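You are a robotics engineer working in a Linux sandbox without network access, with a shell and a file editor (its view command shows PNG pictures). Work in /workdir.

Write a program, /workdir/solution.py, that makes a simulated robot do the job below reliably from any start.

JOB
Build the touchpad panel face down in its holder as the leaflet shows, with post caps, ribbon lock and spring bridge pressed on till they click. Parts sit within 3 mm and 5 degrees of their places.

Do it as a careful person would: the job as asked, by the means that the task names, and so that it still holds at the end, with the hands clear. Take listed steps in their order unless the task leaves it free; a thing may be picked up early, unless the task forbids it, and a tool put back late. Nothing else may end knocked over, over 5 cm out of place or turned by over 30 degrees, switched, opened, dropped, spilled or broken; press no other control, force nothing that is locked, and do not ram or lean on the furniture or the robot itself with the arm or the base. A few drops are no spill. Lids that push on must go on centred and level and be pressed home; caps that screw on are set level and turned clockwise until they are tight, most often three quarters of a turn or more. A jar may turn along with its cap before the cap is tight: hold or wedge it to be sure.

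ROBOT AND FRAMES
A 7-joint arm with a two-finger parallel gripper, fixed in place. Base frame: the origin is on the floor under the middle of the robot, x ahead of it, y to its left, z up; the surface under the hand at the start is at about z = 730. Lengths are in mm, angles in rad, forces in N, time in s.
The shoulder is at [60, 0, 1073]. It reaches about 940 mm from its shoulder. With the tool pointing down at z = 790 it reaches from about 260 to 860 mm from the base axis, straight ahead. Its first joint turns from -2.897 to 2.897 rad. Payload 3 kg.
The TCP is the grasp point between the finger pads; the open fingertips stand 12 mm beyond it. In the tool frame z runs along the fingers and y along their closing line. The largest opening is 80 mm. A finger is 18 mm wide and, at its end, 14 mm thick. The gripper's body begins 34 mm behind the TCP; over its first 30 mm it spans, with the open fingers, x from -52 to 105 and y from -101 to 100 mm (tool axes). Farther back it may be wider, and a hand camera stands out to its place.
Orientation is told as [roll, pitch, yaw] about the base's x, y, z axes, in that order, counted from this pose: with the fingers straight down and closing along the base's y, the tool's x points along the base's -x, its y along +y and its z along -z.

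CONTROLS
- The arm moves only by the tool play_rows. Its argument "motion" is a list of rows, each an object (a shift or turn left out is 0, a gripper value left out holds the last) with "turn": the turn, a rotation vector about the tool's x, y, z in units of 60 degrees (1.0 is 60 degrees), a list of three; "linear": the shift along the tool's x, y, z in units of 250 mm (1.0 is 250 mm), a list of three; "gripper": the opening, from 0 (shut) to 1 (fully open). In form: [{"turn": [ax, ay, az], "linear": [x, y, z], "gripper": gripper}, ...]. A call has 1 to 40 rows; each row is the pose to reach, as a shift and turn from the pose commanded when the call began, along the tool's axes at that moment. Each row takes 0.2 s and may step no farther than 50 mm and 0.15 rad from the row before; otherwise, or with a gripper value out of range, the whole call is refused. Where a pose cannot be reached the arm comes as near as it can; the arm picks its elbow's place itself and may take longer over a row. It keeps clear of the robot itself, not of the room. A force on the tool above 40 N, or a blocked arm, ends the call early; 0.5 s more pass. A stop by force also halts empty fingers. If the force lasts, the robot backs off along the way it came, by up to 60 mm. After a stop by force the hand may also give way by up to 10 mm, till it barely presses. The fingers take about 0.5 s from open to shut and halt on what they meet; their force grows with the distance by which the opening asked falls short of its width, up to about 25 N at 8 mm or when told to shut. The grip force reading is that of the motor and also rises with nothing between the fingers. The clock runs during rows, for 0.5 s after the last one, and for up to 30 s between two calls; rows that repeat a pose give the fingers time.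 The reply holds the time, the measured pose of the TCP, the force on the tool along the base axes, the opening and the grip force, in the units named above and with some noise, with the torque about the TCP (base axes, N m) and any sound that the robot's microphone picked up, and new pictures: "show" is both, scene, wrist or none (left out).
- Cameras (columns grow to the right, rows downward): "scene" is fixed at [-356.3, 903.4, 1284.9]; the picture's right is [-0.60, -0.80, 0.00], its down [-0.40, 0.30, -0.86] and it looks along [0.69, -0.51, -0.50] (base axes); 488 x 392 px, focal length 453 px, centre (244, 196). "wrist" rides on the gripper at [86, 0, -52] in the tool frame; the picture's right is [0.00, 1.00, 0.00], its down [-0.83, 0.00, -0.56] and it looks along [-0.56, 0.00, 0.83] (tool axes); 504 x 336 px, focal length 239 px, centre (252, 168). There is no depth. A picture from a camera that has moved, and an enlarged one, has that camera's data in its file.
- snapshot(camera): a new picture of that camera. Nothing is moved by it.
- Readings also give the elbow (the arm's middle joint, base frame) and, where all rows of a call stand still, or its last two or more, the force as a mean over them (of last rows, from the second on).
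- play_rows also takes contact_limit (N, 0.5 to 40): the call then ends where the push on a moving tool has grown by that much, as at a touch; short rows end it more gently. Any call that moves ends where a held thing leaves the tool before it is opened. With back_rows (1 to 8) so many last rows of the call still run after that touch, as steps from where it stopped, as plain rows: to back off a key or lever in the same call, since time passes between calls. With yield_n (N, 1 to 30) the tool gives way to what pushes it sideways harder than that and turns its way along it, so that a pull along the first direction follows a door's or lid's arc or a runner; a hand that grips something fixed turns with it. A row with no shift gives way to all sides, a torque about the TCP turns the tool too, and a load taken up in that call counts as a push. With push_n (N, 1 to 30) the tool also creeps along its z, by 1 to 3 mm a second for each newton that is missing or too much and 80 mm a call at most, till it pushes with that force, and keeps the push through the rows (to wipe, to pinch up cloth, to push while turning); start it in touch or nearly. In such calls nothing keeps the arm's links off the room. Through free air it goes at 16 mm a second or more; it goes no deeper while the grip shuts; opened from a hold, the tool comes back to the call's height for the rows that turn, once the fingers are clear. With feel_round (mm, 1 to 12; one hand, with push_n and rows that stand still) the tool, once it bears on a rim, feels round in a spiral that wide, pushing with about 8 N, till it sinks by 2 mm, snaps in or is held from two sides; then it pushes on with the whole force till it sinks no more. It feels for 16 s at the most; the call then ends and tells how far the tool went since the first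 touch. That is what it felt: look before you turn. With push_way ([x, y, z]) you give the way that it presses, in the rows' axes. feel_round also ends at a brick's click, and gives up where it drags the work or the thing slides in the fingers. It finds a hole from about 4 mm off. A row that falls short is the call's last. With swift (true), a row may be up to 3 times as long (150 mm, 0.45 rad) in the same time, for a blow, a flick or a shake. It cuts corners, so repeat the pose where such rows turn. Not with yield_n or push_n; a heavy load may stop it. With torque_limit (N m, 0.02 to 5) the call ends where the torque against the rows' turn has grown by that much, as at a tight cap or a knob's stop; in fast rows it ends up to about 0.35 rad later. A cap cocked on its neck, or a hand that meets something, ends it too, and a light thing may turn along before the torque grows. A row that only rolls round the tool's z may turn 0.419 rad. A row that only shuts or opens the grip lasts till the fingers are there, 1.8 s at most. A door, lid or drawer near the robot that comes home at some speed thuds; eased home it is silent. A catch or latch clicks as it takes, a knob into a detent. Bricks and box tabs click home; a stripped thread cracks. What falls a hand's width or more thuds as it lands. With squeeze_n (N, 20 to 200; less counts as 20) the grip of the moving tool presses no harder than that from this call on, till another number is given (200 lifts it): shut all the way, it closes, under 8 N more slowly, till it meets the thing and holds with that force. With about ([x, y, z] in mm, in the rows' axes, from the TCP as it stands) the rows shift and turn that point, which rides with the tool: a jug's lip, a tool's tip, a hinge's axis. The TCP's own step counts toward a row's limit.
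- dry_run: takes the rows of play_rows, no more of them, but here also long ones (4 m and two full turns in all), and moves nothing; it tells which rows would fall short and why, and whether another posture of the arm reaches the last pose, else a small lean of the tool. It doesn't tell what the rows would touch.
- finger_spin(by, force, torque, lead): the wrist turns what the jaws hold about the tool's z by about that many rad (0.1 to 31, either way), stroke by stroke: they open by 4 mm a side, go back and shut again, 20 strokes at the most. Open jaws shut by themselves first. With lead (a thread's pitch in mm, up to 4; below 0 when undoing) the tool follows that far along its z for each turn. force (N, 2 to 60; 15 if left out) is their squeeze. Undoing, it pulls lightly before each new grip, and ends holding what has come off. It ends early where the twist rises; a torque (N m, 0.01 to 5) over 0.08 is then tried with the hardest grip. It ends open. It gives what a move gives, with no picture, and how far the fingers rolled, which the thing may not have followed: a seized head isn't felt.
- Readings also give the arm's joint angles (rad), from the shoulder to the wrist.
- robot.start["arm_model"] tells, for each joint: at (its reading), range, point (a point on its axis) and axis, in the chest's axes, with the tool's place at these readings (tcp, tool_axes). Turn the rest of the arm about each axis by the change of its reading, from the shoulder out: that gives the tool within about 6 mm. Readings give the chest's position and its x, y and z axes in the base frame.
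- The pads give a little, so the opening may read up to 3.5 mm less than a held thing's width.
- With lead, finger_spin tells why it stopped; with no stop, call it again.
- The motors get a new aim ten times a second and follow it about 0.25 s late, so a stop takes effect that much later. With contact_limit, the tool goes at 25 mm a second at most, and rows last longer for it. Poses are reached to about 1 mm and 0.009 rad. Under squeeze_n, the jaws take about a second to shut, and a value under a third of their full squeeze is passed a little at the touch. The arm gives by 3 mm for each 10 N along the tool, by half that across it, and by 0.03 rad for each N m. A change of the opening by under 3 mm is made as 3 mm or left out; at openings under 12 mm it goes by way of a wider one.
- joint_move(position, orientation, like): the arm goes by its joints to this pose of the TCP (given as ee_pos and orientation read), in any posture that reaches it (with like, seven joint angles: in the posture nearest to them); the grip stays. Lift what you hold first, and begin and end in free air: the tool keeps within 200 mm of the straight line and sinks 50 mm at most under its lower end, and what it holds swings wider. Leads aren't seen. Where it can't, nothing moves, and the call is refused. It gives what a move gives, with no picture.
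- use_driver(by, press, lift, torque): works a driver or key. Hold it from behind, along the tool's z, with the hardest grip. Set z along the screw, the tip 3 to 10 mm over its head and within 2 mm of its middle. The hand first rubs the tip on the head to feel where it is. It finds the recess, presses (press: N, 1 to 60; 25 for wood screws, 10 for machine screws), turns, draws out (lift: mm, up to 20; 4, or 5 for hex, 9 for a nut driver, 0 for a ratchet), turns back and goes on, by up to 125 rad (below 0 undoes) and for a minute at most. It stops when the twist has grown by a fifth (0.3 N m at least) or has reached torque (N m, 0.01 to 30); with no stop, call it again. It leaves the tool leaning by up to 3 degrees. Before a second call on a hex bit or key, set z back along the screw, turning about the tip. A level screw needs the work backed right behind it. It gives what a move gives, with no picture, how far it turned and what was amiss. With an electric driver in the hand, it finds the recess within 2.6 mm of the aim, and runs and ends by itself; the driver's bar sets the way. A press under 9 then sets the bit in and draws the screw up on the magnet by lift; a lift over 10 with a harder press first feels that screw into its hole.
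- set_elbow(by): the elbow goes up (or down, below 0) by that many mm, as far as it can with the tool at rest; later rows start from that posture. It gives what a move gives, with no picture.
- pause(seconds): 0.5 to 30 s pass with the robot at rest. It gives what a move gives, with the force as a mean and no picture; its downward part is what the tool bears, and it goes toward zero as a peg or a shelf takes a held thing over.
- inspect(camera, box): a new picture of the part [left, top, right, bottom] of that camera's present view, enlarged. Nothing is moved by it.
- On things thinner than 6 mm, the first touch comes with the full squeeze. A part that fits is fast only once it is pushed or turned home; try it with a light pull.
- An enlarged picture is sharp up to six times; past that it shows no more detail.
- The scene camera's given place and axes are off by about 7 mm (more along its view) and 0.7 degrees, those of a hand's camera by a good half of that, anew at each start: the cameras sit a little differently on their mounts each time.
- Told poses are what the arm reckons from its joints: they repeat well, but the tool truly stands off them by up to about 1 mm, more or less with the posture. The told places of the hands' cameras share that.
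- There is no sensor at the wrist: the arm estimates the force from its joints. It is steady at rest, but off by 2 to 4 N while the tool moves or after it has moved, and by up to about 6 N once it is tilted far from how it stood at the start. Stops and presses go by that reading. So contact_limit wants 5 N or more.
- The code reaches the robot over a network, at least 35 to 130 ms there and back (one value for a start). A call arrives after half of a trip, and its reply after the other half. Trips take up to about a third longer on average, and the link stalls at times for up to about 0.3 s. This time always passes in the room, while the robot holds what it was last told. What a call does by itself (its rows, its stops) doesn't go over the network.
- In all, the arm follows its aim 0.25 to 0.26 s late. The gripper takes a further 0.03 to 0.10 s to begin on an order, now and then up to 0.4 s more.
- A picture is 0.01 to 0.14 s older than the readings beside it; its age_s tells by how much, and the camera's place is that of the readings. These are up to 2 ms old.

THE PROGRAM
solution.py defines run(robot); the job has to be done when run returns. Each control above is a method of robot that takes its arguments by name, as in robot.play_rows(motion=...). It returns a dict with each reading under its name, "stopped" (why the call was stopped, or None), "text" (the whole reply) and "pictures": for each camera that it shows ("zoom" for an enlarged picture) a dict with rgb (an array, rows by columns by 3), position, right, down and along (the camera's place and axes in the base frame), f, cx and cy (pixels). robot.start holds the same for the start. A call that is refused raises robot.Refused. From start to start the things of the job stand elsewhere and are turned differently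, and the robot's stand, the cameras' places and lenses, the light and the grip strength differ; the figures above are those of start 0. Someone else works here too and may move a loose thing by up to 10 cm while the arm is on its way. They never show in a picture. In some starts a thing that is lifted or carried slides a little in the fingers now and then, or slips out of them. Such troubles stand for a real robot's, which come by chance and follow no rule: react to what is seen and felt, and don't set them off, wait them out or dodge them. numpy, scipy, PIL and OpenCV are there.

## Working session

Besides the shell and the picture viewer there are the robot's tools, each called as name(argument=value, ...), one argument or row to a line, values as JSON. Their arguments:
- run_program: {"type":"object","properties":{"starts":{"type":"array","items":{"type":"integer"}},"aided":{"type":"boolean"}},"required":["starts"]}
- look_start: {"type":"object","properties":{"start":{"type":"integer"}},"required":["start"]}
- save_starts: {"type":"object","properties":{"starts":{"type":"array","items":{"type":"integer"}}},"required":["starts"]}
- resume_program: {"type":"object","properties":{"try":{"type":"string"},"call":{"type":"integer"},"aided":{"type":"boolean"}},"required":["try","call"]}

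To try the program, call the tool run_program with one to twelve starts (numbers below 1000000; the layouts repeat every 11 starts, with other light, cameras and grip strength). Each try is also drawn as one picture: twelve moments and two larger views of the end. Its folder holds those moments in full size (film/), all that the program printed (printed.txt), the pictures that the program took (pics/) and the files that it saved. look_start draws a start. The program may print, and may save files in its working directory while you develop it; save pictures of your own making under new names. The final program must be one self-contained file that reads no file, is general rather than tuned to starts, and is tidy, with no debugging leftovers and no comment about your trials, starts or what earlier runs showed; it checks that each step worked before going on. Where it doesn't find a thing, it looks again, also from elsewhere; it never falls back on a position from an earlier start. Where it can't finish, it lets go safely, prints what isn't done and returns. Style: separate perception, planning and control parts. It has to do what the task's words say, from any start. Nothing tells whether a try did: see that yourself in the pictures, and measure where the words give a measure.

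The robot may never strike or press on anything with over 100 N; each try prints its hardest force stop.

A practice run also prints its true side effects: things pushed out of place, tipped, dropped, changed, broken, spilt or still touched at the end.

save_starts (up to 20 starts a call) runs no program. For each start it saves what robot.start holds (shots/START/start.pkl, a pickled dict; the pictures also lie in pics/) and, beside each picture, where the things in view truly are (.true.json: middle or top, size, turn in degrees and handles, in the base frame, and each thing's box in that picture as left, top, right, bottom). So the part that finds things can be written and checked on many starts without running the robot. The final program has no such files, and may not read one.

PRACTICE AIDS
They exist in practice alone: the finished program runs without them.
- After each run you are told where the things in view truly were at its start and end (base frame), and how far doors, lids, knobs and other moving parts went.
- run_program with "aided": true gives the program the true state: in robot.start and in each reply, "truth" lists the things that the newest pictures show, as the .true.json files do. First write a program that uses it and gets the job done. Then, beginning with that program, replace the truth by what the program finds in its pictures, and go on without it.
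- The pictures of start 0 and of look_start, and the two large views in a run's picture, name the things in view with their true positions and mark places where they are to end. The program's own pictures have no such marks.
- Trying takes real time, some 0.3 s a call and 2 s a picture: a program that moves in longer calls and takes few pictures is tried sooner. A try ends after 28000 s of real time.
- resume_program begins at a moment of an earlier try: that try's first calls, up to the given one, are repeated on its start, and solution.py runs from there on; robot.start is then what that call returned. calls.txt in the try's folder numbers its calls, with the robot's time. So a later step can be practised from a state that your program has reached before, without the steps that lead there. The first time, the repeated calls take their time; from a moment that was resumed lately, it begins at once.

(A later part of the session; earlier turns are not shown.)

```bash
cd /workdir && cat src/a_geometry.py src/b_shapes.py src/c_parts.py
```

```text
"""Assembles the touchpad panel in its holder, in the order of the leaflet.

Lengths are in mm, angles in rad and forces in N. Poses are 4 x 4 matrices in
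the base frame unless their name says otherwise.
"""
import re
from collections import Counter
from dataclasses import dataclass, field, replace
from functools import cached_property, lru_cache
from itertools import islice, product

import cv2
import numpy as np
from scipy.ndimage import map_coordinates
from scipy.optimize import least_squares
from scipy.spatial.transform import Rotation


class Failure(Exception):
    """A step could not be done."""


# ---------------------------------------------------------------------------
# Geometry
# ---------------------------------------------------------------------------

FINGERS_DOWN = np.diag([-1.0, 1.0, -1.0, 1.0])


def pose(position=(0, 0, 0), turn=(0, 0, 0)):
    """The pose with this position and rotation vector."""
    matrix = np.eye(4)
    matrix[:3, :3] = Rotation.from_rotvec(turn).as_matrix()
    matrix[:3, 3] = position
    return matrix


def level_pose(x, y, z, yaw=0.0):
    return pose((x, y, z), (0, 0, yaw))


def tool_pose(position, yaw, lean=0.0):
    """Fingers down, turned by yaw, their tips leaning toward the yaw's direction."""
    return pose(position, (0, 0, yaw)) @ pose(turn=(0, -lean, 0)) @ FINGERS_DOWN


def inverse(matrix):
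    return np.linalg.inv(matrix)


def apply(matrix, points):
    return np.asarray(points, float) @ matrix[:3, :3].T + matrix[:3, 3]


def shifted(matrix, by):
    return pose(by) @ matrix


def turn_of(matrix):
    return Rotation.from_matrix(matrix[:3, :3]).as_rotvec()


def yaw_of(matrix):
    """The turn about the vertical, taken from the y axis."""
    return np.arctan2(-matrix[0, 1], matrix[1, 1])


def tilt_of(matrix):
    return np.arccos(np.clip(matrix[2, 2], -1, 1))


def wrap(angle, low=-np.pi):
    return (angle - low) % (2 * np.pi) + low


def norm(vector, axis=None):
    return np.linalg.norm(vector, axis=axis)


def gap(a, b):
    """The level distance between two poses."""
    return norm(a[:2, 3] - b[:2, 3])


def blend(a, b, share):
    """The pose that lies this share of the straight way from a to b."""
    result = a @ pose(turn=share * turn_of(inverse(a) @ b))
    result[:3, 3] = a[:3, 3] + share * (b[:3, 3] - a[:3, 3])
    return result


# ---------------------------------------------------------------------------
# Shapes: the edges and solids of things, with z up from their foot
# ---------------------------------------------------------------------------

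UP = np.array([0.0, 0.0, 1.0])


@dataclass
class Outline:
    """A level rectangle, or a circle where only one size is given."""
    x: float
    y: float
    length: float
    width: float = None

    def corners(self, z, inset=0.0):
        if self.width is None:
            angles = np.linspace(0, 2 * np.pi, 32, endpoint=False)
            plan = (self.length / 2 - inset) * np.c_[np.cos(angles), np.sin(angles)]
        else:
            half = np.array([self.length, self.width]) / 2 - inset
            plan = half * [[-1, -1], [1, -1], [1, 1], [-1, 1]]
        return np.c_[plan + [self.x, self.y], np.full(len(plan), z)]

    def border(self, z, step, inset=0.0):
        """Points all round, at most about a step apart."""
        corners = self.corners(z, inset)
        if self.width is None:
            return corners[::2 if self.length < 40 else 1]
        return np.vstack([np.linspace(a, b, int(norm(b - a) / step) + 1, endpoint=False)
                          for a, b in zip(corners, np.roll(corners, -1, 0))])


@dataclass
class Shape:
    """An edge row holds a point, its tangent, the normals of the two faces that
    meet there and whether it shows also when both of them are in view. A solid
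    row holds the lowest and the highest corner and whether it is round."""
    edges: np.ndarray = field(default_factory=lambda: np.zeros((0, 13)))
    solids: np.ndarray = field(default_factory=lambda: np.zeros((0, 7)))

    def __add__(self, other):
        return Shape(np.vstack([self.edges, other.edges]), np.vstack([self.solids, other.solids]))

    def moved(self, x=0.0, y=0.0, z=0.0):
        return Shape(self.edges + np.r_[x, y, z, np.zeros(10)], self.solids + [x, y, z, x, y, z, 0])

    def bulk(self):
        """The solids alone: they hide other edges but show none of their own."""
        return Shape(solids=self.solids)

    @cached_property
    def core(self):
        """The solids less their bevelled tops: what hides the shape's own edges."""
        solids = self.solids.copy()
        solids[:, 5] = np.maximum(solids[:, 5] - 1.6, solids[:, 2] + 0.5)
        return solids

    @cached_property
    def rims(self):
        """For each solid, points along the rims of its bottom and its top."""
        return [np.vstack([outline.border(z, 20) for z in (low, high)]) for outline, low, high in self.prisms()]

    @cached_property
    def skin(self):
        """Points all over the faces of the solids."""
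        points = []
        for outline, low, high in self.prisms():
            points += [outline.border(z, 8) for z in np.linspace(low, high, int((high - low) / 12) + 2)]
            points += [outline.border(z, 8, inset) for z in (low, high)
                       for inset in np.arange(7, min(outline.length, outline.width or np.inf) / 2, 8)]
        return np.vstack(points)

    def prisms(self):
        for low, high, is_round in zip(self.solids[:, :3], self.solids[:, 3:6], self.solids[:, 6]):
            yield Outline(*(low + high)[:2] / 2, *(high - low)[:1 if is_round else 2]), low[2], high[2]


def distance(points, shape, place, most=60.0):
    """How near the points come to the shape's solids: below 0 inside them, and no more than most."""
    points = apply(inverse(place), points)
    low, high = shape.solids[:, :3], shape.solids[:, 3:6]
    points = points[np.all((points > low.min(0) - most) & (points < high.max(0) + most), axis=1)]
    offsets = np.abs(points[:, None] - (low + high) / 2)
    is_round = shape.solids[:, 6] > 0
    offsets[:, is_round, 0] = norm(offsets[:, is_round, :2], 2)
    offsets[:, is_round, 1] = 0
    excess = offsets - (high - low) / 2
    return np.min(norm(np.maximum(excess, 0), 2) + np.minimum(excess.max(2), 0), initial=most)


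def unit(vectors):
    return vectors / np.linalg.norm(vectors, axis=-1, keepdims=True)


def line(start, end, face_a, face_b, marked, step):
    count = int(np.clip(round(norm(end - start) / step), 1, 70))
    shares = (np.arange(count)[:, None] + 1.0) / (count + 1)
    rest = np.r_[unit(end - start), face_a, face_b, marked]
    return np.c_[start + shares * (end - start), np.tile(rest, (count, 1))]


def loft(outline, profile, marked=(), hollow=False, step=3.0):
    """The edges of a body with a profile of (inset, z) pairs. The rings whose
    numbers are marked show as creases too."""
    rings = [outline.corners(z, inset) for inset, z in profile]
    outward = np.cross(unit(np.roll(rings[0], -1, 0) - rings[0]), UP) * (-1 if hollow else 1)
    faces = [np.tile(-UP, (len(outward), 1))]
    for (inset_a, z_a), (inset_b, z_b) in zip(profile, profile[1:]):
        faces.append(unit(outward * (z_b - z_a) + UP * (inset_b - inset_a) * (-1 if hollow else 1)))
    faces.append(np.tile(UP, (len(outward), 1)))
    rows = []
    for k, ring in enumerate(rings):
        for i, corner in enumerate(ring):
            rows.append(line(corner, ring[(i + 1) % len(ring)], faces[k][i], faces[k + 1][i], k in marked, step))
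            if k and not hollow and corner[2] - rings[k - 1][i, 2] > 4:
                rows.append(line(rings[k - 1][i], corner, faces[k][i - 1], faces[k][i], False, min(step, 2)))
    return Shape(edges=np.vstack(rows))


def body(outline, low, high, bevel=0.0, foot_bevel=0.0, crease=False, step=3.0):
    profile = [(0, low + foot_bevel), (0, high - bevel)]
    if foot_bevel:
        profile.insert(0, (foot_bevel, low))
    if bevel:
        profile.append((bevel, high))
    shape = loft(outline, profile, [len(profile) - 1] if crease else [], step=step)
    shape.solids = np.r_[outline.corners(low).min(0), outline.corners(high).max(0), outline.width is None][None]
    return shape


def hole(outline, low, high, step=3.0):
    return loft(outline, [(0, low), (0, high)], hollow=True, step=step)


def mark(outline, z, step=3.0, face=UP):
    """A change of colour on a level face."""
    ring = outline.corners(z)
    return Shape(edges=np.vstack([line(a, b, face, face, True, step) for a, b in zip(ring, np.roll(ring, -1, 0))]))


def groove(outline, z):
    """A line round an upright wall."""
    ring = outline.corners(z)
    ends = [(a, b, unit(np.cross(b - a, UP))) for a, b in zip(ring, np.roll(ring, -1, 0))]
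    return Shape(edges=np.vstack([line(a, b, outward, outward, True, 3.0) for a, b, outward in ends]))


def thinned(shape, keep_every):
    return Shape(shape.edges[::keep_every], shape.solids)


def together(shapes):
    return sum(shapes, Shape())


def blocks(*prisms):
    """Solids without edges, each given by its outline's numbers, its bottom and its top."""
    return together(body(Outline(*outline), low, high).bulk() for outline, low, high in prisms)


# ---------------------------------------------------------------------------
# The kit: what its parts look like, where they are gripped and where they go
# ---------------------------------------------------------------------------

HOLDER_HEIGHT = 6.0
POSTS = [(x, y) for x in (-121, 49) for y in (-43, 43)]

WINDOWS = together(hole(Outline(*window), 0.6, 3.6) for window in ((-96, 0, 21.3, 61.3), (-20, 0, 97.3, 61.3), (99, 0, 36.3, 66.3)))
RIM = blocks(((0, -56.75, 270, 2.5), 0, 12.6), ((0, 56.75, 270, 2.5), 0, 12.6),
             ((-133.75, 0, 2.5, 116), 0, 12.6), ((133.75, 0, 2.5, 116), 0, 12.6))
COMPONENTS = blocks(((-58.5, 12, 21, 9), 1.2, 17.5), ((-59.5, -11, 16), 1.2, 7), ((-25, 40, 43, 15), 1.2, 14),
                    ((32.5, 0.5, 14, 23), 1.2, 4.5), ((-6.5, -42, 36, 7), 1.2, 8.7))


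def post(x, y, low, high):
    outline = Outline(x, y, 5)
    return thinned(loft(outline, [(0, low), (0, high - 2.5), (1, high)]), 2) + body(outline, low, high).bulk()


def panel(top):
    """A thin sheet with a hole for each post."""
    outline = Outline(0, 0, 186, 104)
    return (body(outline, 0, top).bulk() + mark(outline, top)
            + together(thinned(mark(Outline(x, y, 6), top), 3) for x in (-85, 85) for y in (-43, 43)))


FRAME = (WINDOWS + RIM + mark(Outline(0, 0, 270.5, 116.5), 12.6, step=4)
         + together(post(x, y, 5, 34) for x, y in POSTS)
         + together(post(99, y, 14, 24.5) + body(Outline(99, y, 10), 3, 14).bulk() for y in (-46, 46)))

# The holder's base and border, and the frame's floor round the button's window.
HOLDER = blocks(((0, 0, 302, 150), -HOLDER_HEIGHT, 0), ((0, -61.5, 284, 7), 0, 6), ((0, 61.5, 284, 7), 0, 6),
                ((-138.5, 0, 7, 130), 0, 6), ((138.5, 0, 7, 130), 0, 6), ((-27, 0, 216, 116), 0, 3.6),
                ((126, 0, 18, 116), 0, 3.6), ((99, -45.5, 36, 25), 0, 3.6), ((99, 45.5, 36, 25), 0, 3.6))

# The leaflet's sheet, in axes at the middle of its foot, and the room that it takes with its stand.
LEAFLET_WIDTH, LEAFLET_LENGTH, LEAFLET_LEAN = 420.0, 297.0, np.radians(30)
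SHEET_PLACE = pose((0, 0, 4), (np.pi / 2 - LEAFLET_LEAN, 0, 0))
SHEET = body(Outline(0, LEAFLET_LENGTH / 2, LEAFLET_WIDTH, LEAFLET_LENGTH), -4, 0, step=6)
STAND = blocks(*(((0, (y + 190) / 2, 350, 190 - y), 0, 1.6 * y) for y in range(10, 150, 20)))

# Colours, as ranges of warmth, greenness and lightness against the table top.
BARE = ((-0.12, 0.10), (-0.07, 0.07), (-0.8, 0.35))
WHITE = ((0.15, 0.55), (-0.12, 0.06), (0.12, 9))
METAL = ((0.15, 0.55), (-0.12, 0.06), (-0.4, 9))
GREY = ((0.08, 0.55), (-0.12, 0.05), (-0.9, 0.40))
BLACK = ((0.10, 0.65), (-0.15, 0.12), (-9, -0.05))
AMBER = ((0.28, 9), (-0.10, 0.5), (-0.6, 9))
OCHRE = ((0.50, 1.3), (0.00, 0.25), (-0.6, 9))
RED = ((0.45, 9), (-9, -0.16), (-1.2, 0.5))
BLUE = ((-9, -0.08), (-0.3, -0.03), (-1.0, 0.6))
GREEN = ((-0.4, 0.6), (0.10, 9), (-9, 0.2))


@dataclass
class Grip:
    """The block that a part is held by. The fingers close over its width, at this turn from the
    part's x axis and at x on it, with their tips at this height."""
    width: float
    length: float
    tips: float
    turn: float = 0.0
    x: float = 0.0


@dataclass(eq=False)
class Kind:
    """A kind of part.

    turns: in how many ways it fits its seat, 0 for a round one.
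    entry: the height over its seat at which it first meets its guides.
    tell: a patch (outline, height, colour) that only one of its two ends has.
    falls: the turns about its y axis in which it may come to lie, besides upright.
    lie, upright: for a kind that stands for a fallen part, its pose on a level and its true kind.
    """
    name: str
    shape: Shape
    colour: tuple
    turns: int
    grip: Grip
    entry: float
    clicks: bool = False
    tell: tuple = None
    falls: tuple = ()
    lie: np.ndarray = field(default_factory=pose)
    upright: "Kind" = None

    @cached_property
    def corners(self):
        return apply(self.lie, self.shape.solids[:, :6].reshape(-1, 3))

    @property
    def height(self):
        return self.corners[:, 2].max()

    @property
    def size(self):
        return 2 * np.abs(self.corners[:, :2]).max(0)

    @property
    def span(self):
        return np.sqrt(self.size.prod())

    @cached_property
    def lies(self):
        """This kind upright and fallen. A fallen part is gripped along the axis that it has turned about."""
        kinds = [self]
        for turn in self.falls:
            lie = pose(turn=(0, turn, 0)) @ pose((0, 0, -self.height / 2))
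            length, width, height = np.ptp(apply(lie, self.corners), axis=0)
            kinds.append(replace(self, lie=shifted(lie, height / 2 * UP), upright=self, falls=(),
                                 turns=1 if turn < np.pi else self.turns,
                                 grip=Grip(width, length, max(height / 2 - 6, 2.5), turn=np.pi / 2)))
        return kinds


ON_SIDE, UPSIDE_DOWN = np.pi / 2, np.pi

TOUCHPAD = Kind(
    "touchpad",
    body(Outline(0, 0, 106, 70), 3, 5) + body(Outline(0, 0, 96, 60), 0, 3).bulk()
    + body(Outline(46, 0, 4, 22), 5, 17).bulk() + thinned(body(Outline(46, 0, 7, 26), 17, 31, bevel=1.0), 2)
    + together(thinned(mark(Outline(x, y, 9), 5), 5) for x in (-40, -20, 0, 20) for y in (-20, 0, 20)),
    WHITE, turns=1, grip=Grip(7, 26, 16, x=46), entry=3, tell=(Outline(46, 0, 4, 20), 25, GREEN))
LENS = Kind(
    "display lens",
    body(Outline(0, 0, 25.5, 65.3), 3.5, 13.7, crease=True, step=2) + body(Outline(0, 0, 20, 60), 0, 3.5).bulk()
    + mark(Outline(0, 0, 20, 60), 0, 2, -UP),
    AMBER, turns=2, grip=Grip(26, 66, 6.5), entry=3, falls=(ON_SIDE, UPSIDE_DOWN))
PLATE = Kind(
    "backing plate",
    panel(1.2) + mark(Outline(-60, 0, 30, 70), 1.2) + mark(Outline(62, 0, 12, 30), 1.2)
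    + body(Outline(0, 0, 47, 27), 1.2, 13).bulk(),
    METAL, turns=1, grip=Grip(27, 47, 4, turn=np.pi / 2), entry=27, tell=(Outline(-60, 0, 22, 56), 1, BARE))
SPACER = Kind(
    "grey spacer",
    body(Outline(0, 0, 12), 0, 16, bevel=0.5, foot_bevel=0.5, crease=True)
    + mark(Outline(0, 0, 7), 16) + mark(Outline(0, 0, 7), 0, face=-UP),
    GREY, turns=0, grip=Grip(12, 12, 7), entry=25, falls=(ON_SIDE,))
BOARD = Kind(
    "circuit board",
    panel(1.2) + body(Outline(62, 0, 15.2, 32.8), 1.2, 5.2, crease=True) + COMPONENTS
    + body(Outline(0, 0, 31.4, 27), 1.2, 24) + body(Outline(0, 0, 18, 31), 1.2, 24.4).bulk(),
    OCHRE, turns=1, grip=Grip(32, 31, 10), entry=9, tell=(Outline(62, 0, 12, 29), 5.5, WHITE))
CAP = Kind(
    "post cap",
    body(Outline(0, 0, 14), 0, 12, bevel=1.5, foot_bevel=0.3, crease=True)
    + groove(Outline(0, 0, 14), 8.5) + mark(Outline(0, 0, 5.5), 0, face=-UP),
    RED, turns=0, grip=Grip(14, 14, 2.5), entry=6.4, clicks=True, falls=(ON_SIDE, UPSIDE_DOWN))
LOCK = Kind(
    "ribbon lock",
    body(Outline(0, 0, 19.6, 37.4), 0, 13.6, crease=True, step=1.5) + mark(Outline(0, 0, 15.6, 33.4), 0, 1.5, -UP),
    BLUE, turns=2, grip=Grip(20, 38, 5), entry=4, clicks=True, falls=(ON_SIDE, UPSIDE_DOWN))
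BUTTON = Kind(
    "door button",
    body(Outline(0, 0, 41.8, 71.8), 3, 5, step=2) + body(Outline(0, 0, 35, 65), 0, 3).bulk()
    + body(Outline(0, 0, 27.9, 41.6), 5, 13.7) + thinned(body(Outline(0, 0, 8), 13.7, 24.5, bevel=1.5), 2),
    WHITE, turns=2, grip=Grip(28, 42, 6.5), entry=3)
SPRING = Kind(
    "button spring",
    body(Outline(0, 0, 12.6), 0, 16, crease=True)
    + mark(Outline(0, 0, 10.2), 16) + mark(Outline(0, 0, 10.2), 0, face=-UP),
    GREY, turns=0, grip=Grip(13, 13, 4), entry=10, falls=(ON_SIDE,))
BRIDGE = Kind(
    "spring bridge",
    body(Outline(0, 0, 21.6, 103.8), 16, 20, bevel=0.5) + body(Outline(0, 0, 21.6, 38.8), 20, 26, bevel=0.5)
    + together(body(Outline(0, y, 21.3, 12), 0, 16) for y in (-46, 46)),
    BLACK, turns=2, grip=Grip(22, 104, 13), entry=9, clicks=True)

# The leaflet's steps: each part with its seat in the frame's axes.
STEPS = ([(TOUCHPAD, (-20, 0, 0.7)), (LENS, (-96, 0, 0)), (PLATE, (-36, 0, 7))]
         + [(SPACER, (x, y, 9)) for x, y in POSTS]
         + [(BOARD, (-36, 0, 25))]
         + [(CAP, (x, y, 27.6)) for x, y in POSTS]
         + [(LOCK, (26, 0, 27)), (BUTTON, (99, 0, 0)), (SPRING, (99, 0, 15)), (BRIDGE, (99, 0, 16))])


@lru_cache
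def fingers(opening):
    """The two fingers in the tool's frame."""
    shape = Shape()
    for side in (-1, 1):
        shape += body(Outline(0, side * (opening / 2 + 7), 18, 14), -5.2, 11).bulk()
        for back in range(0, 30, 5):
            middle = side * (opening / 2 + 12.8 + 0.7 * back)
            shape += body(Outline(0, middle, 19, 11), -10.2 - back, -5.2 - back).bulk()
    return shape


def hand_body(mount):
    """The gripper's body with the camera, and the wrist, in the tool's frame."""
    x, y, z = mount[:3, 3]
    return blocks(((0, 0, 46, 206), -105, -33), ((-41, 0, 24, 36), -90, -44), ((50, 0, 56, 20), -95, -60),
                  ((x, y, 42, 34), z - 30, z + 12), ((0, 0, 106), -250, -105), ((0, -62, 70, 70), -148, -105))


def finger_marks(opening):
    """The outlines of the finger pads that the wrist camera sees."""
    rows = []
    for side in (-1, 1):
        for start, end in (((9, 9.2, -4.5), (9, 9.2, 9)), ((9, 1.5, 10.2), (9, 12, 10.2)), ((-8.5, 1.5, -5), (-8.5, 6, -5))):
            start, end = ((np.array(point) + [0, opening / 2, 0]) * [1, side, 1] for point in (start, end))
            rows.append(line(start, end, -UP, -UP, True, 1.0))
    return Shape(edges=np.vstack(rows))
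```

```bash
cd /workdir && cat src/d_vision.py
```

```text
# ---------------------------------------------------------------------------
# Perception: pictures, and fitting a shape's edges to them
# ---------------------------------------------------------------------------

def told_camera(raw):
    camera = pose(raw["position"])
    camera[:3, :3] = Rotation.from_matrix(np.c_[raw["right"], raw["down"], raw["along"]]).as_matrix()
    return camera


class Picture:
    """A picture from the wrist. The mount is the camera's pose in the tool's frame."""

    def __init__(self, raw, mount, tool, opening):
        self.rgb = np.asarray(raw["rgb"])
        self.focal = raw["f"]
        self.centre = np.array([raw["cx"], raw["cy"]], float)
        self.tool, self.opening = tool, opening
        self.camera = tool @ mount
        self.smooth = cv2.GaussianBlur(self.rgb.astype(np.float32), (0, 0), 0.8)

    def reduced(self, factor):
        """The picture with fewer pixels, where the factor is under 1."""
        factor = min(factor, 1)
        rgb = cv2.resize(self.rgb, None, fx=factor, fy=factor, interpolation=cv2.INTER_AREA)
        raw = {"rgb": rgb, "f": factor * self.focal, "cx": factor * self.centre[0], "cy": factor * self.centre[1]}
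        return Picture(raw, inverse(self.tool) @ self.camera, self.tool, self.opening)

    def scale(self, point):
        """Pixels to the mm at this point."""
        return self.focal / self.depth(point)

    @property
    def eye(self):
        return self.camera[:3, 3]

    @property
    def hand(self):
        return fingers(self.opening), self.tool

    def depth(self, points):
        return (points - self.eye) @ self.camera[:3, 2]

    def project(self, points):
        local = (np.asarray(points, float) - self.eye) @ self.camera[:3, :3]
        return self.centre + self.focal * local[..., :2] / np.maximum(local[..., 2:], 1e-3)

    def on_level(self, pixels, z):
        """The points at height z that these pixels show."""
        plan = (np.asarray(pixels, float) - self.centre) / self.focal
        rays = plan @ self.camera[:3, :2].T + self.camera[:3, 2]
        return self.eye + rays * (z - self.eye[2]) / rays[..., 2:]

    def holds(self, pixels, margin=0.0):
        return np.all((pixels > margin) & (pixels < np.array(self.rgb.shape[1::-1]) - margin), axis=-1)

    def flow(self, points, ways):
        """Pixels moved by each point for a unit step along its way."""
        return (self.project(points + 0.01 * ways) - self.project(points)) / 0.01

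    @cached_property
    def tones(self):
        """Warmth, greenness and lightness. Differences in them do not depend on the light."""
        red, green, blue = np.moveaxis(np.log(self.smooth + 10), 2, 0)
        return np.dstack([red - blue, green - (red + blue) / 2, (red + green + blue) / 3])

    @cached_property
    def slopes(self):
        """The products xx, xy and yy of the colour's slopes, relative to the brightness."""
        level = cv2.blur(self.smooth.mean(2), (5, 5))[..., None] + 25
        across = cv2.Sobel(self.smooth, -1, 1, 0, scale=0.125) / level
        along = cv2.Sobel(self.smooth, -1, 0, 1, scale=0.125) / level
        return np.dstack([(across * across).sum(2), (across * along).sum(2), (along * along).sum(2)])


def sample(image, pixels):
    """The image's values at a two-dimensional array of pixels."""
    return cv2.remap(image, (pixels - 0.5).astype(np.float32), None, cv2.INTER_LINEAR,
                     borderMode=cv2.BORDER_REPLICATE)


def hidden(eye, points, solids, margin):
    """Which points the solids, grown by the margin, hide from the eye."""
    low, high = solids[:, None, :3] - margin, solids[:, None, 3:6] + margin
    rays = points - eye + 1e-9
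    near, far = np.sort([(low - eye) / rays, (high - eye) / rays], axis=0)
    offset = eye[:2] - (low + high)[..., :2] / 2
    radius = (high - low)[..., 0] / 2
    square = (rays[:, :2] ** 2).sum(1)
    middle = -(offset * rays[:, :2]).sum(2) / square
    spread = np.sqrt(np.maximum(middle ** 2 - ((offset ** 2).sum(2) - radius ** 2) / square, 0))
    is_round = solids[:, 6:] > 0
    enter = np.maximum(near.max(2), np.where(is_round, middle - spread, 0))
    leave = np.minimum(far.min(2), np.where(is_round, middle + spread, 1))
    return ((enter < leave) & (enter < 1)).any(0)


def unobstructed(picture, points, blockers, margin=0.7):
    """Which points are in the picture and not hidden by the (shape, pose) pairs."""
    clear = picture.holds(picture.project(points), 3) & (picture.depth(points) > 20)
    for shape, place in blockers:
        back = inverse(place)
        clear[clear] = ~hidden(apply(back, picture.eye), apply(back, points[clear]), shape.solids, margin)
    return clear


def visible_edges(picture, shape, place, blockers, most=360):
    """Points and tangents, in the shape's frame, of the edges that should show."""
    edges = shape.edges
    eye = apply(inverse(place), picture.eye)
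    front_a, front_b = (((eye - edges[:, :3]) * edges[:, k:k + 3]).sum(1) > 0 for k in (6, 9))
    edges = edges[(front_a ^ front_b) | (front_a & (edges[:, 12] > 0))]
    edges = edges[unobstructed(picture, apply(place, edges[:, :3]), blockers)]
    edges = edges[~hidden(eye, edges[:, :3], shape.core, -0.2)]
    edges = edges[::len(edges) // most + 1]
    return edges[:, :3], edges[:, 3:6]


def edge_frames(picture, place, points, tangents):
    """The edge points in the base frame, their pixels and their normals in the picture."""
    points = apply(place, points)
    along = unit(picture.flow(points, tangents @ place[:3, :3].T) + 1e-9)
    return points, picture.project(points), along[:, ::-1] * [1, -1]


def twist_flow(picture, points, pivot):
    """Pixels moved by each point for a unit shift along, and turn about, the pivot's axes."""
    axes = pivot[:3, :3].T
    ways = [np.broadcast_to(axis, points.shape) for axis in axes]
    ways += [np.cross(axis, points - pivot[:3, 3]) for axis in axes]
    return np.stack([picture.flow(points, way) for way in ways], axis=2)


def edge_evidence(picture, pixels, normals):
    """From 0 to 1: how clearly an edge with each normal passes through each pixel."""
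    xx, xy, yy = np.moveaxis(sample(picture.slopes, pixels), -1, 0)
    across = xx * normals[:, 0] ** 2 + 2 * xy * normals[:, 0] * normals[:, 1] + yy * normals[:, 1] ** 2
    strength = np.maximum(np.sqrt(np.abs(across)) - np.sqrt(np.abs(xx + yy - across)), 0)
    return strength / (strength + 0.06)


def best_twist(picture, pixels, normals, flow, spread):
    """Tries a grid of twists along the three loosest ways."""
    reach = np.sqrt((flow ** 2).sum(1).mean(0)) * spread * 2
    ways = [k for k in np.argsort(-reach)[:3] if reach[k] > 1.5]
    if not ways:
        return np.zeros(6)
    ticks = [np.linspace(-2, 2, 2 * int(min(np.ceil(reach[k] / 1.3), 9)) + 1) for k in ways]
    grid = np.stack(np.meshgrid(*ticks), axis=-1).reshape(-1, len(ways))
    twists = np.zeros((len(grid), 6))
    twists[:, ways] = grid * spread[ways]
    some = slice(None, None, len(pixels) // 120 + 1)
    moved = pixels[some] + np.einsum("nij,kj->kni", flow[some], twists)
    scores = edge_evidence(picture, moved, normals[some]).mean(1) - 0.004 * (grid ** 2).sum(1)
    return twists[np.argmax(scores)]


def edge_offsets(picture, pixels, normals, radius):
    """How far along each normal the nearest clear edge lies, and whether there is one."""
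    ticks = np.arange(-radius - 1, radius + 1.1, 0.5)
    across = pixels[:, None] + normals[:, None] * ticks[:, None]
    along = (normals[:, ::-1] * [1, -1])[:, None]
    profile = sum(sample(picture.smooth, across + k * along) for k in (-1, 0, 1)) / 3
    slope = norm(profile[:, 2:] - profile[:, :-2], axis=2)
    before, here, after, ticks = slope[:, :-2], slope[:, 1:-1], slope[:, 2:], ticks[2:-2]
    merit = here * ((here >= before) & (here > after)) * np.exp(-0.5 * (ticks / radius) ** 2)
    pick = np.arange(len(pixels)), merit.argmax(1)
    bend = np.minimum(before[pick] - 2 * here[pick] + after[pick], -1e-6)
    offsets = ticks[pick[1]] + np.clip(0.25 * (before[pick] - after[pick]) / bend, -0.5, 0.5)
    return offsets, merit[pick] > 0.03 * (profile.mean((1, 2)) + 40)


@dataclass
class Sighting:
    """A fitted pose. Support is the share of the expected edges that were found there."""
    pose: np.ndarray
    support: float = 0.0
    count: int = 0
    information: np.ndarray = None


def fit(picture, shape, guess, spread, blockers=(), pivot=None):
    """Moves the shape from the guess onto the picture's edges. The spread tells how far
    off the guess may be, along and about the axes of the pivot (default: its own)."""
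    pivot = guess if pivot is None else pivot
    spread = np.asarray(spread, float)
    held = inverse(pivot) @ guess
    twist = np.zeros(6)
    for stage, radius in enumerate((None, 4, 3, 2, 2, 1.5)):
        moved = pivot @ pose(twist[:3], twist[3:])
        if stage in (0, 1, 4):
            edges = visible_edges(picture, shape, moved @ held, blockers)
            if len(edges[0]) < 12:
                return Sighting(guess)
        points, pixels, normals = edge_frames(picture, moved @ held, *edges)
        flow = twist_flow(picture, points, moved)
        if radius is None:
            twist = best_twist(picture, pixels, normals, flow, spread)
            continue
        offsets, found = edge_offsets(picture, pixels, normals, radius)
        rows = np.einsum("ni,nij->nj", normals, flow)
        noise = np.hypot(0.25, 0.1 * picture.scale(points))
        step = np.zeros(6)
        for _ in range(4):
            misses = offsets - rows @ step
            weights = found / (1 + (misses / np.maximum(radius / 4, noise)) ** 2) ** 2
            weights = weights / noise ** 2 * min(1, 30 / len(rows))
            information = rows.T @ (rows * weights[:, None])
            step = np.linalg.solve(information + np.diag(spread ** -2),
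                                   rows.T @ (weights * offsets) - twist / spread ** 2)
        twist = twist + step
    support = np.mean(found & (np.abs(offsets - rows @ step) < 0.6 + 1.5 * noise))
    return Sighting(pivot @ pose(twist[:3], twist[3:]) @ held, support, len(rows), information)


LOOSE = np.array([3, 3, 3, 0.01, 0.01, 0.015])
ON_LEVEL = np.array([2, 2, 0.2, 0.002, 0.002, 0.03])


def twist_of(matrix):
    return np.r_[matrix[:3, 3], turn_of(matrix)]


def whitener(sighting, shift_error, turn_error):
    """Scales a twist from the sighting by how unlikely it is, given some error of the arm."""
    error = np.diag([shift_error ** 2] * 3 + [turn_error ** 2] * 3)
    weight = sighting.information @ inverse(np.eye(6) + error @ sighting.information)
    return np.linalg.cholesky((weight + weight.T) / 2 + 1e-6 * np.eye(6)).T


def fit_together(pictures, shape, guess, spread, blockers=(), pivot=None):
    """The pose that agrees best with all the pictures, with the support in all of them."""
    pivot = guess if pivot is None else pivot
    sightings = [fit(picture, shape, guess, spread, [*blockers, picture.hand], pivot) for picture in pictures]
    information, evidence = np.diag(np.asarray(spread, float) ** -2), np.zeros(6)
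    for seen in sightings:
        if seen.support > 0.4:
            scale = whitener(seen, 0.3, 0.001)
            information = information + scale.T @ scale
            evidence += scale.T @ scale @ twist_of(inverse(pivot) @ seen.pose @ inverse(guess) @ pivot)
    twist = np.linalg.solve(information, evidence)
    count = sum(seen.count for seen in sightings)
    support = sum(seen.support * seen.count for seen in sightings) / max(count, 1)
    return Sighting(pivot @ pose(twist[:3], twist[3:]) @ inverse(pivot) @ guess, support, count)


def calibrate(frame_views, finger_views, told_mount, frame):
    """The camera's true mount and the frame's pose, from pictures of the frame and of the fingers."""
    def unpack(values):
        return told_mount @ pose(values[:3], values[3:6]), level_pose(*values[6:])

    def misses(values):
        mount, frame = unpack(values)
        return np.concatenate([values[:6] / LOOSE] + [
            scale @ twist_of(inverse(tool @ mount @ in_camera) @ (frame if of_frame else tool))
            for tool, in_camera, of_frame, scale in terms])

    unknowns = np.r_[np.zeros(6), frame[:3, 3], yaw_of(frame)]
    for _ in range(3):
        mount, frame = unpack(unknowns)
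        terms = []
        for picture in frame_views + finger_views:
            picture.camera = picture.tool @ mount
        for picture in frame_views:
            seen = fit(picture, FRAME, frame, LOOSE, [picture.hand])
            if seen.support > 0.5:
                terms.append((picture.tool, inverse(picture.camera) @ seen.pose, True, whitener(seen, 0.3, 0.001)))
        for picture in finger_views:
            seen = fit(picture, finger_marks(picture.opening), picture.tool, 0.7 * LOOSE)
            if seen.support > 0.5:
                terms.append((picture.tool, inverse(picture.camera) @ seen.pose, False, whitener(seen, 0.2, 0.003)))
        unknowns = least_squares(misses, unknowns, loss="soft_l1", x_scale="jac").x
    mount, frame = unpack(unknowns)
    for picture in frame_views + finger_views:
        picture.camera = picture.tool @ mount
    return mount, frame
```

```bash
cd /workdir && cat src/e_finder.py
```

```text
# ---------------------------------------------------------------------------
# Perception: finding things on the table
# ---------------------------------------------------------------------------

COLOUR_SOFTNESS = np.array([0.12, 0.06, 0.2], np.float32)


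def in_range(tones, colour):
    low, high = np.array(colour, np.float32).T
    return np.clip(np.minimum(tones - low, high - tones) / COLOUR_SOFTNESS + 0.5, 0, 1).min(-1)


def table_tone(picture, frame):
    """The table's colour, from a band round the holder."""
    band = np.vstack([mark(Outline(0, 0, 330 + k, 180 + k), -HOLDER_HEIGHT, 10).edges[:, :3] for k in (0, 30, 60)])
    band = apply(frame, band)
    band = band[unobstructed(picture, band, [picture.hand])]
    return tuple(np.median(sample(picture.tones, picture.project(band)[None])[0], axis=0))


@lru_cache(maxsize=16)
def relative_tones(picture, table):
    """The picture's tones less those that the table has in it."""
    tones = picture.tones - table
    bare = in_range(tones, BARE) > 0.5
    return tones - np.median(tones[bare], axis=0) if bare.mean() > 0.1 else tones


def silhouette(picture, things):
    """The pixels that the (shape, pose) pairs cover."""
    mask = np.zeros(picture.rgb.shape[:2], np.uint8)
    for shape, place in things:
        for points in shape.rims:
            points = apply(place, points)
            points = points[picture.depth(points) > 10]
            if len(points) > 2:
                corners = np.round(8 * (picture.project(points) - 0.5)).astype(np.int32)
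                cv2.fillConvexPoly(mask, cv2.convexHull(corners), 1, shift=3)
    return mask


def grown(mask, pixels):
    return (cv2.distanceTransform(1 - mask, cv2.DIST_L2, 3) <= pixels).astype(np.uint8)


class Plan:
    """A picture redrawn as seen from straight above, over a square round a place."""

    def __init__(self, picture, place, reach, step, covered):
        self.place, self.step = place, step
        self.ticks = np.arange(-reach, reach + step / 2, step)
        x, y = np.meshgrid(self.ticks, self.ticks)
        points = apply(place, np.dstack([x, y, np.zeros_like(x)]))
        self.pixels = np.clip(picture.project(points), -9, 9999)
        self.seen = (picture.holds(self.pixels, 1) * (1 - sample(covered, self.pixels))).astype(np.float32)

    def draw(self, image):
        return sample(image, self.pixels) * self.seen

    def stencil(self, yaw, inner, outer=(), middle=(0, 0)):
        """The cells that lie in an outline of the inner size but not in one of the outer size."""
        half = int(np.ceil((norm(inner) / 2 + norm(middle)) / self.step))
        x, y = np.meshgrid(*[np.arange(-half, half + 1) * self.step] * 2)
        along = x * np.cos(yaw) + y * np.sin(yaw) - middle[0]
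        across = y * np.cos(yaw) - x * np.sin(yaw) - middle[1]

        def cover(size):
            depth = (size[0] / 2 - np.hypot(along, across) if len(size) == 1 else
                     np.minimum(size[0] / 2 - np.abs(along), size[1] / 2 - np.abs(across)))
            return np.clip(depth / self.step + 0.5, 0, 1)

        return (cover(inner) - (cover(outer) if len(outer) else 0)).astype(np.float32)

    def mean(self, drawing, stencil, unseen):
        """The drawing's mean under the stencil, at each cell. Hidden cells count as unseen."""
        return unseen + cv2.filter2D(drawing - unseen * self.seen, -1, stencil / stencil.sum(),
                                     borderType=cv2.BORDER_CONSTANT)

    def peaks(self, scores, yaws, least, apart, most):
        """The best poses, given a map of scores for each yaw."""
        best, turns = np.max(scores, axis=0), np.argmax(scores, axis=0)
        found = []
        while len(found) < most and best.max() > least:
            row, column = np.unravel_index(best.argmax(), best.shape)
            found.append((best.max(), self.place @ level_pose(*self.ticks[[column, row]], 0, yaws[turns[row, column]])))
            cv2.circle(best, (int(column), int(row)), int(apart / self.step), -1, -1)
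        return found


def spot_frame(picture, table_z, near, reach):
    """A rough pose of the frame, or None. It is light, with dark windows and a dark border."""
    plan = Plan(picture, level_pose(*near, table_z + HOLDER_HEIGHT + 5), reach, 5, silhouette(picture, [picture.hand]))
    light = plan.draw(picture.tones[..., 2])
    yaws, scores = np.arange(0, 2 * np.pi, np.pi / 24), []
    for yaw in yaws:
        floor = np.minimum(*(plan.mean(light, plan.stencil(yaw, (250, 18), middle=(0, y)), 0) for y in (-46, 46)))
        floor = np.minimum(floor, plan.mean(light, plan.stencil(yaw, (36, 60), middle=(54, 0)), 0))
        dark = [plan.mean(light, plan.stencil(yaw, size, middle=middle), 9) for size, middle in (
            ((70, 36), (-20, 0)), ((18, 40), (99, 0)), ((280, 8), (0, -69)), ((280, 8), (0, 69)))]
        scores.append(floor - (np.max(dark, axis=0) + np.mean(dark, axis=0)) / 2)
    found = plan.peaks(scores, yaws, 0.25, 100, 1)
    return shifted(found[0][1], (0, 0, -5)) if found else None


def find_leaflet(picture, tones, bench):
    """The pose of the leaflet's foot: a long light edge behind the frame, with the table before it."""
    plan = Plan(picture, bench @ pose((0, 230, 4)), 480, 4, silhouette(picture, [picture.hand]))
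    bare = plan.draw(in_range(tones, BARE))
    yaws, scores = np.radians(np.arange(-30, 31, 2)), []
    for yaw in yaws:
        sheet = plan.mean(bare, plan.stencil(yaw, (LEAFLET_WIDTH, 60), middle=(0, 30)), 0.5)
        front = plan.mean(bare, plan.stencil(yaw, (LEAFLET_WIDTH, 20), middle=(0, -10)), 0.5)
        sides = sum(plan.mean(bare, plan.stencil(yaw, (40, 30), middle=(side * (LEAFLET_WIDTH / 2 + 25), 15)), 0.5)
                    for side in (-1, 1))
        scores.append((front - sheet + 0.15 * (sides - 1)) * (np.abs(plan.ticks) < 150)[:, None])
    found = plan.peaks(scores, yaws, 0.45, 100, 1)
    return fit_leaflet([picture], shifted(found[0][1], (0, 0, -4))) if found else None


def fit_leaflet(pictures, place):
    """The leaflet's pose that agrees best with all the pictures."""
    seen = fit_together(pictures, SHEET, place @ SHEET_PLACE, (6, 3, 0.3, 0.005, 0.001, 0.015), pivot=place)
    fitted = seen.pose @ inverse(SHEET_PLACE)
    return level_pose(*fitted[:2, 3], place[2, 3], yaw_of(fitted))


@dataclass(eq=False)
class Item:
    """A part where it was seen. Merit tells, from 0 to 1, how well it matched.
    An item that is only thought of at this place names the one that it was."""
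    kind: Kind
    pose: np.ndarray
    merit: float = 1.0
    was: "Item" = None

    @property
    def solid(self):
        return self.kind.shape, self.pose

    @property
    def base(self):
        """The axes at the middle of what is now its underside."""
        return self.pose @ inverse(self.kind.lie)

    @property
    def middle(self):
        return self.base @ pose(self.kind.height / 2 * UP)

    def overlaps(self, other):
        return any(np.all(np.abs(apply(inverse(a.base), b.base[:3, 3])[:2]) < a.kind.size / 2 + 3)
                   for a, b in ((self, other), (other, self)))


def patch_share(picture, tones, place, tell):
    """How much of a patch on a part has the patch's colour."""
    outline, z, colour = tell
    points = apply(place, mark(outline, z, 2).edges[:, :3])
    shares = in_range(sample(tones, picture.project(points)[None])[0], colour)
    return np.where(unobstructed(picture, points, [picture.hand]), shares, 0.3).mean()


def appraise(picture, tones, kind, guess, spread, blockers, covered):
    """Fits a part near the guess and tells how well its edges, colour and surroundings match."""
    seen, sureness = fit(picture, kind.shape, guess, spread, blockers), 1.0
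    if kind.tell:
        ends = [seen.pose, seen.pose @ level_pose(0, 0, 0, np.pi)]
        shares = [patch_share(picture, tones, end, kind.tell) for end in ends]
        seen = fit(picture, kind.shape, ends[np.argmax(shares)], spread / 2, blockers)
        sureness = np.clip(0.5 + np.ptp(shares), 0, 1)
    scale = picture.scale(seen.pose[:3, 3])
    mask = silhouette(picture, [(kind.shape, seen.pose)])
    inside = (mask > 0) & (covered == 0)
    ring = (grown(mask, 2 + 6 * scale) > grown(mask, 1 + scale)) & (covered == 0)
    if not inside.any() or not ring.any():
        return Item(kind, guess, 0)
    rims = apply(seen.pose, np.vstack(kind.shape.rims))
    shown = unobstructed(picture, rims[::len(rims) // 100 + 1], blockers).mean()
    colour = in_range(tones[inside], kind.colour).mean()
    around = in_range(tones[ring], BARE).mean()
    merit = seen.support * np.sqrt(colour * shown) * around * sureness
    item = Item(kind, level_pose(*seen.pose[:2, 3], guess[2, 3], yaw_of(seen.pose)), merit)
    item.dbg = np.round((seen.support, colour, around, shown, sureness, scale), 2)  #DBG
    return item


def find_parts(picture, tones, kind, place, reach, blockers, most):
    """The parts of a kind that stand on the table within reach of the place, best first."""
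    covered = grown(silhouette(picture, blockers), 2)
    size = kind.size if kind.turns else kind.size[:1]
    step = float(np.clip(min(size) / 7, 2, 6))
    level, slack = (3, 4) if min(size) > 40 else (kind.height / 2, 0.6 * kind.height)
    plan = Plan(picture, shifted(place, (0, 0, level)), reach, step, covered)
    key, bare = plan.draw(in_range(tones, kind.colour)), plan.draw(in_range(tones, BARE))
    around = (bare + plan.seen - key) / 2
    yaws = np.linspace(0, np.pi, 18, endpoint=False) if kind.turns else np.zeros(1)
    scores = [plan.mean(key, plan.stencil(yaw, size), 0.3)
              + plan.mean(around, plan.stencil(yaw, size + slack + 16, size + slack), 0.6) - 1 for yaw in yaws]
    spread = np.array([step, step, 0.2, 0.002, 0.002, 0.06 if kind.turns else 1e-4])
    items = [appraise(picture, tones, kind, shifted(guess, (0, 0, -level)), spread, blockers, covered)
             for _, guess in plan.peaks(scores, yaws, 0.35, max(size) / 2 + 8, most)]
    return sorted(items, key=lambda item: -item.merit)


def coil_contrast(picture, item):
    """How much the lightness varies up the side of a round part that faces the camera."""
    toward = unit((picture.eye - item.pose[:3, 3]) * [1, 1, 0])
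    columns = [apply(pose(item.pose[:3, 3], (0, 0, turn)), 6 * toward) for turn in (-0.5, 0, 0.5)]
    points = np.array(columns)[:, None] + np.linspace(2.5, 13.5, 30)[:, None] * UP
    return sample(picture.tones[..., 2], picture.project(points)).std(1).mean()


# ---------------------------------------------------------------------------
# Perception: finding a part that fell, which may lie any way up and on anything
# ---------------------------------------------------------------------------

def support_heights(points, things, lowest):
    """The top of the highest solid under each point."""
    heights = np.full(len(points), lowest)
    for shape, place in things:
        local = apply(inverse(place), points)
        for solid in shape.solids:
            over = np.all((local[:, :2] > solid[:2]) & (local[:, :2] < solid[3:5]), axis=1)
            heights[over] = np.maximum(heights[over], place[2, 3] + solid[5])
    return heights


def attitudes(kind):
    """Turns to try for a kind: all round, and for the larger ones also aslant."""
    yaws = np.linspace(0, 2 * np.pi / kind.turns, 48 // kind.turns, endpoint=False) if kind.turns else [0]
    slants = [(0, 0, 0)] + ([(x, y, 0) for x, y in product((-0.25, 0, 0.25), repeat=2) if x or y] if kind.span > 20 else [])
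    return [level_pose(0, 0, 0, yaw) @ pose(turn=slant) @ pose(-kind.height / 2 * UP) @ kind.lie
            for yaw in yaws for slant in slants]


def scan(picture, kind, middles):
    """Tries the kind with its middle at each of the points. Gives the best attitude and its score for each."""
    tried, centre = attitudes(kind), middles.mean(0)
    scores = np.zeros((len(tried), len(middles)))
    for row, attitude in zip(scores, tried):
        place = shifted(attitude, centre)
        edges = visible_edges(picture, kind.shape, place, (), 70)
        if len(edges[0]) > 10:
            points, _, normals = edge_frames(picture, place, *edges)
            row[:] = edge_evidence(picture, picture.project(middles[:, None] + (points - centre)), normals).mean(1)
    return [tried[k] for k in scores.argmax(0)], scores.max(0)


def home_in(pictures, item, spread, blockers):
    """Fits the item to the pictures, from coarse to fine."""
    for pixels, share in ((35, 1.0), (50, 1.0), (90, 0.6), (200, 0.3)):
        views = [picture.reduced(pixels / item.kind.span / picture.scale(item.pose[:3, 3])) for picture in pictures]
        seen = fit_together(views, item.kind.shape, item.pose, share * spread, blockers, item.middle)
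        item = Item(item.kind, seen.pose)
    return seen


class World:
    """What is known of the table. The bench axes lie on the table under the frame, y away from the robot."""
    LEAST_MERIT = 0.3

    def __init__(self, frame, table):
        self.frame, self.table = frame, table
        self.leaflet = None
        self.seen_low, self.seen_high = np.array([-250.0, -100.0]), np.array([250.0, 250.0])
        self.loose, self.built = [], []

    @property
    def table_z(self):
        return self.frame[2, 3] - HOLDER_HEIGHT

    @property
    def bench(self):
        facing = self.frame[:2, 1] @ self.frame[:2, 3] > 0
        return level_pose(*self.frame[:2, 3], self.table_z, yaw_of(self.frame) + (0 if facing else np.pi))

    def fixtures(self):
        things = [(HOLDER, self.frame), (FRAME, self.frame)] + [item.solid for item in self.built]
        if self.leaflet is not None:
            things += [(SHEET, self.leaflet @ SHEET_PLACE), (STAND, self.leaflet)]
        return things

    def obstacles(self, but=None):
        """All that is in the hand's way. Where no table was seen beside or behind, a wall is assumed."""
        (left, _), (right, back) = self.seen_low, self.seen_high
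        walls = Shape(solids=np.array([[left - 999, -999, 0, left, 999, 999, 0], [right, -999, 0, 1999, 999, 999, 0],
                                       [-999, max(back, 300), 0, 999, 1999, 999, 0]]))
        others = [item.solid for item in self.loose if but is None or item not in (but, but.was)]
        return others + self.fixtures() + [(walls, self.bench)]

    def chart(self, picture):
        """Notes how far the table goes, and where the leaflet stands."""
        tones = relative_tones(picture, self.table)
        bare = cv2.erode((in_range(tones, BARE) > 0.5).astype(np.uint8), np.ones((3, 3)))
        points = picture.on_level(np.argwhere(bare[::3, ::3])[:, ::-1] * 3 + 0.5, self.table_z)
        points = points[(picture.depth(points) > 0) & (norm(points - picture.eye, 1) < 2.2 * (picture.eye[2] - self.table_z))]
        if len(points) > 200:
            points = np.sort(apply(inverse(self.bench), points)[:, :2], axis=0)
            self.seen_low, self.seen_high = np.minimum(self.seen_low, points[10]), np.maximum(self.seen_high, points[-10])
        if self.leaflet is None:
            self.leaflet = find_leaflet(picture, tones, self.bench)

    def find_again(self, picture, item, reach):
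        """The item as this picture shows it, within reach of where it was; or None."""
        kind = SPACER if item.kind is SPRING else item.kind
        blockers = self.fixtures() + [other.solid for other in self.loose if other is not item] + [picture.hand]
        found = find_parts(picture, relative_tones(picture, self.table), kind, item.pose, reach, blockers, 3)
        dbg('again', kind.name, reach, [(round(gap(i.pose, item.pose), 1), round(i.merit, 2), getattr(i, 'dbg', 0)) for i in found])  #DBG
        if not found or found[0].merit < self.LEAST_MERIT:
            return None
        if kind is SPACER:
            dbg('coil', round(coil_contrast(picture, found[0]), 3))  #DBG
            kind = SPRING if coil_contrast(picture, found[0]) > 0.13 else SPACER
        spread = [1, 1, 0.1, 0.001, 0.001, 0.02 if kind.turns else 1e-4]
        seen = fit(picture, kind.shape, shifted(found[0].pose, (0, 0, self.table_z - item.pose[2, 3])), spread, blockers).pose
        return Item(kind, level_pose(*seen[:2, 3], self.table_z, yaw_of(seen)), found[0].merit)

    def take_stock(self, pictures, wanted, reachable):
        """Finds the loose parts afresh; wanted tells how many of each kind. Tells whether all were found.
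        From afar the spring counts as a spacer."""
        views = [(picture, relative_tones(picture, self.table)) for picture in pictures]
        self.loose = []
        for kind in sorted(wanted, key=lambda kind: -kind.size.prod()):
            blockers = self.fixtures() + [item.solid for item in self.loose]
            found = []
            for picture, tones in views:
                middle = level_pose(*picture.on_level(picture.centre, self.table_z), yaw_of(picture.tool))
                found += find_parts(picture, tones, kind, middle, 400, blockers + [picture.hand], wanted[kind] + 1)
            kept = []
            for item in sorted(found, key=lambda item: 0.2 * (gap(item.pose, self.frame) / 600) ** 2 - item.merit):
                if (item.merit > self.LEAST_MERIT and reachable(item.pose[:3, 3])
                        and not any(item.overlaps(other) for other in kept + self.loose)):
                    kept.append(item)
            self.loose += kept[:wanted[kind]]
            dbg('stock', kind.name, [(apply(inverse(self.bench), i.pose[:3, 3])[:2].round().tolist(), round(i.merit, 2)) for i in kept])  #DBG
        return len(self.loose) == sum(wanted.values())

    def is_on_table(self, item):
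        return tilt_of(item.base) < 0.06 and abs(item.base[2, 3] - self.table_z) < 2.5

    def level_under(self, points):
        return support_heights(points, [(HOLDER, self.frame)] + [item.solid for item in self.built], self.table_z)

    def guess_fallen(self, picture, kind, near, reach, most):
        """Rough poses of an unaccounted part near a point: the best few for each way that it may lie."""
        picture = picture.reduced(32 / kind.span / picture.scale(near))
        step = 1.3 / picture.scale(near)
        spots = near + np.array(list(product(*[np.arange(-reach, reach + step, step)] * 2, [0])))
        spots[:, 2] = self.level_under(spots)
        known = [item.solid for item in self.loose + self.built if item.kind.colour == kind.colour] + [picture.hand]
        key = in_range(relative_tones(picture, self.table), kind.colour) * (1 - silhouette(picture, known))
        pixels = picture.project(spots + kind.height / 2 * UP)
        colour = map_coordinates(cv2.blur(key, (11, 11)), pixels.T[::-1], order=1)
        kept = np.argsort(-colour)[:min((colour > 0.25).sum(), 20000)]
        guesses = []
        for lying in kind.lies if len(kept) else ():
            middles = spots[kept] + lying.height / 2 * UP
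            turns, scores = scan(picture, lying, middles)
            scores *= np.sqrt(colour[kept])
            for _ in range(most):
                best = scores.argmax()
                if scores[best] > 0.1:
                    guesses.append(Item(lying, shifted(turns[best], middles[best]), scores[best]))
                scores[norm(middles - middles[best], 1) < kind.span / 4] = 0
        return guesses

    def weigh(self, pictures, guess):
        """The best fit that the guess leads to, with either end first, lying level or aslant."""
        kind, items = guess.kind, []
        blockers = self.fixtures() + [item.solid for item in self.loose]
        slack, turn = 0.08 * kind.span, 0.12 if kind.turns else 1e-4
        for end in (0, np.pi) if kind.turns == 1 else (0,):
            aslant = guess.base @ level_pose(0, 0, 0, end)
            level = level_pose(*guess.middle[:2, 3], self.level_under(guess.middle[None, :3, 3])[0], yaw_of(aslant))
            for base, spread, odds in ((level, (slack, slack, 0.3, 0.005, 0.005, turn), 1.0),
                                       (aslant, (slack, slack, slack + 2, 0.15, 0.15, turn), 0.85)):
                seen = home_in(pictures, Item(kind, base @ kind.lie), np.array(spread), blockers)
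                colour = np.mean([self.colour_share(picture, Item(kind, seen.pose)) for picture in pictures])
                shown = seen.count / (seen.count + 12 * len(pictures))
                items.append(Item(kind, seen.pose, odds * seen.support * shown * np.sqrt(colour)))
                items[-1].dbg = round(float(seen.support), 2), seen.count, round(float(colour), 2), odds  #DBG
        return max(items, key=lambda item: item.merit)

    def colour_share(self, picture, item):
        inside = silhouette(picture, [item.solid]) > silhouette(picture, [picture.hand])
        return in_range(relative_tones(picture, self.table)[inside], item.kind.colour).mean() if inside.any() else 0.0
```

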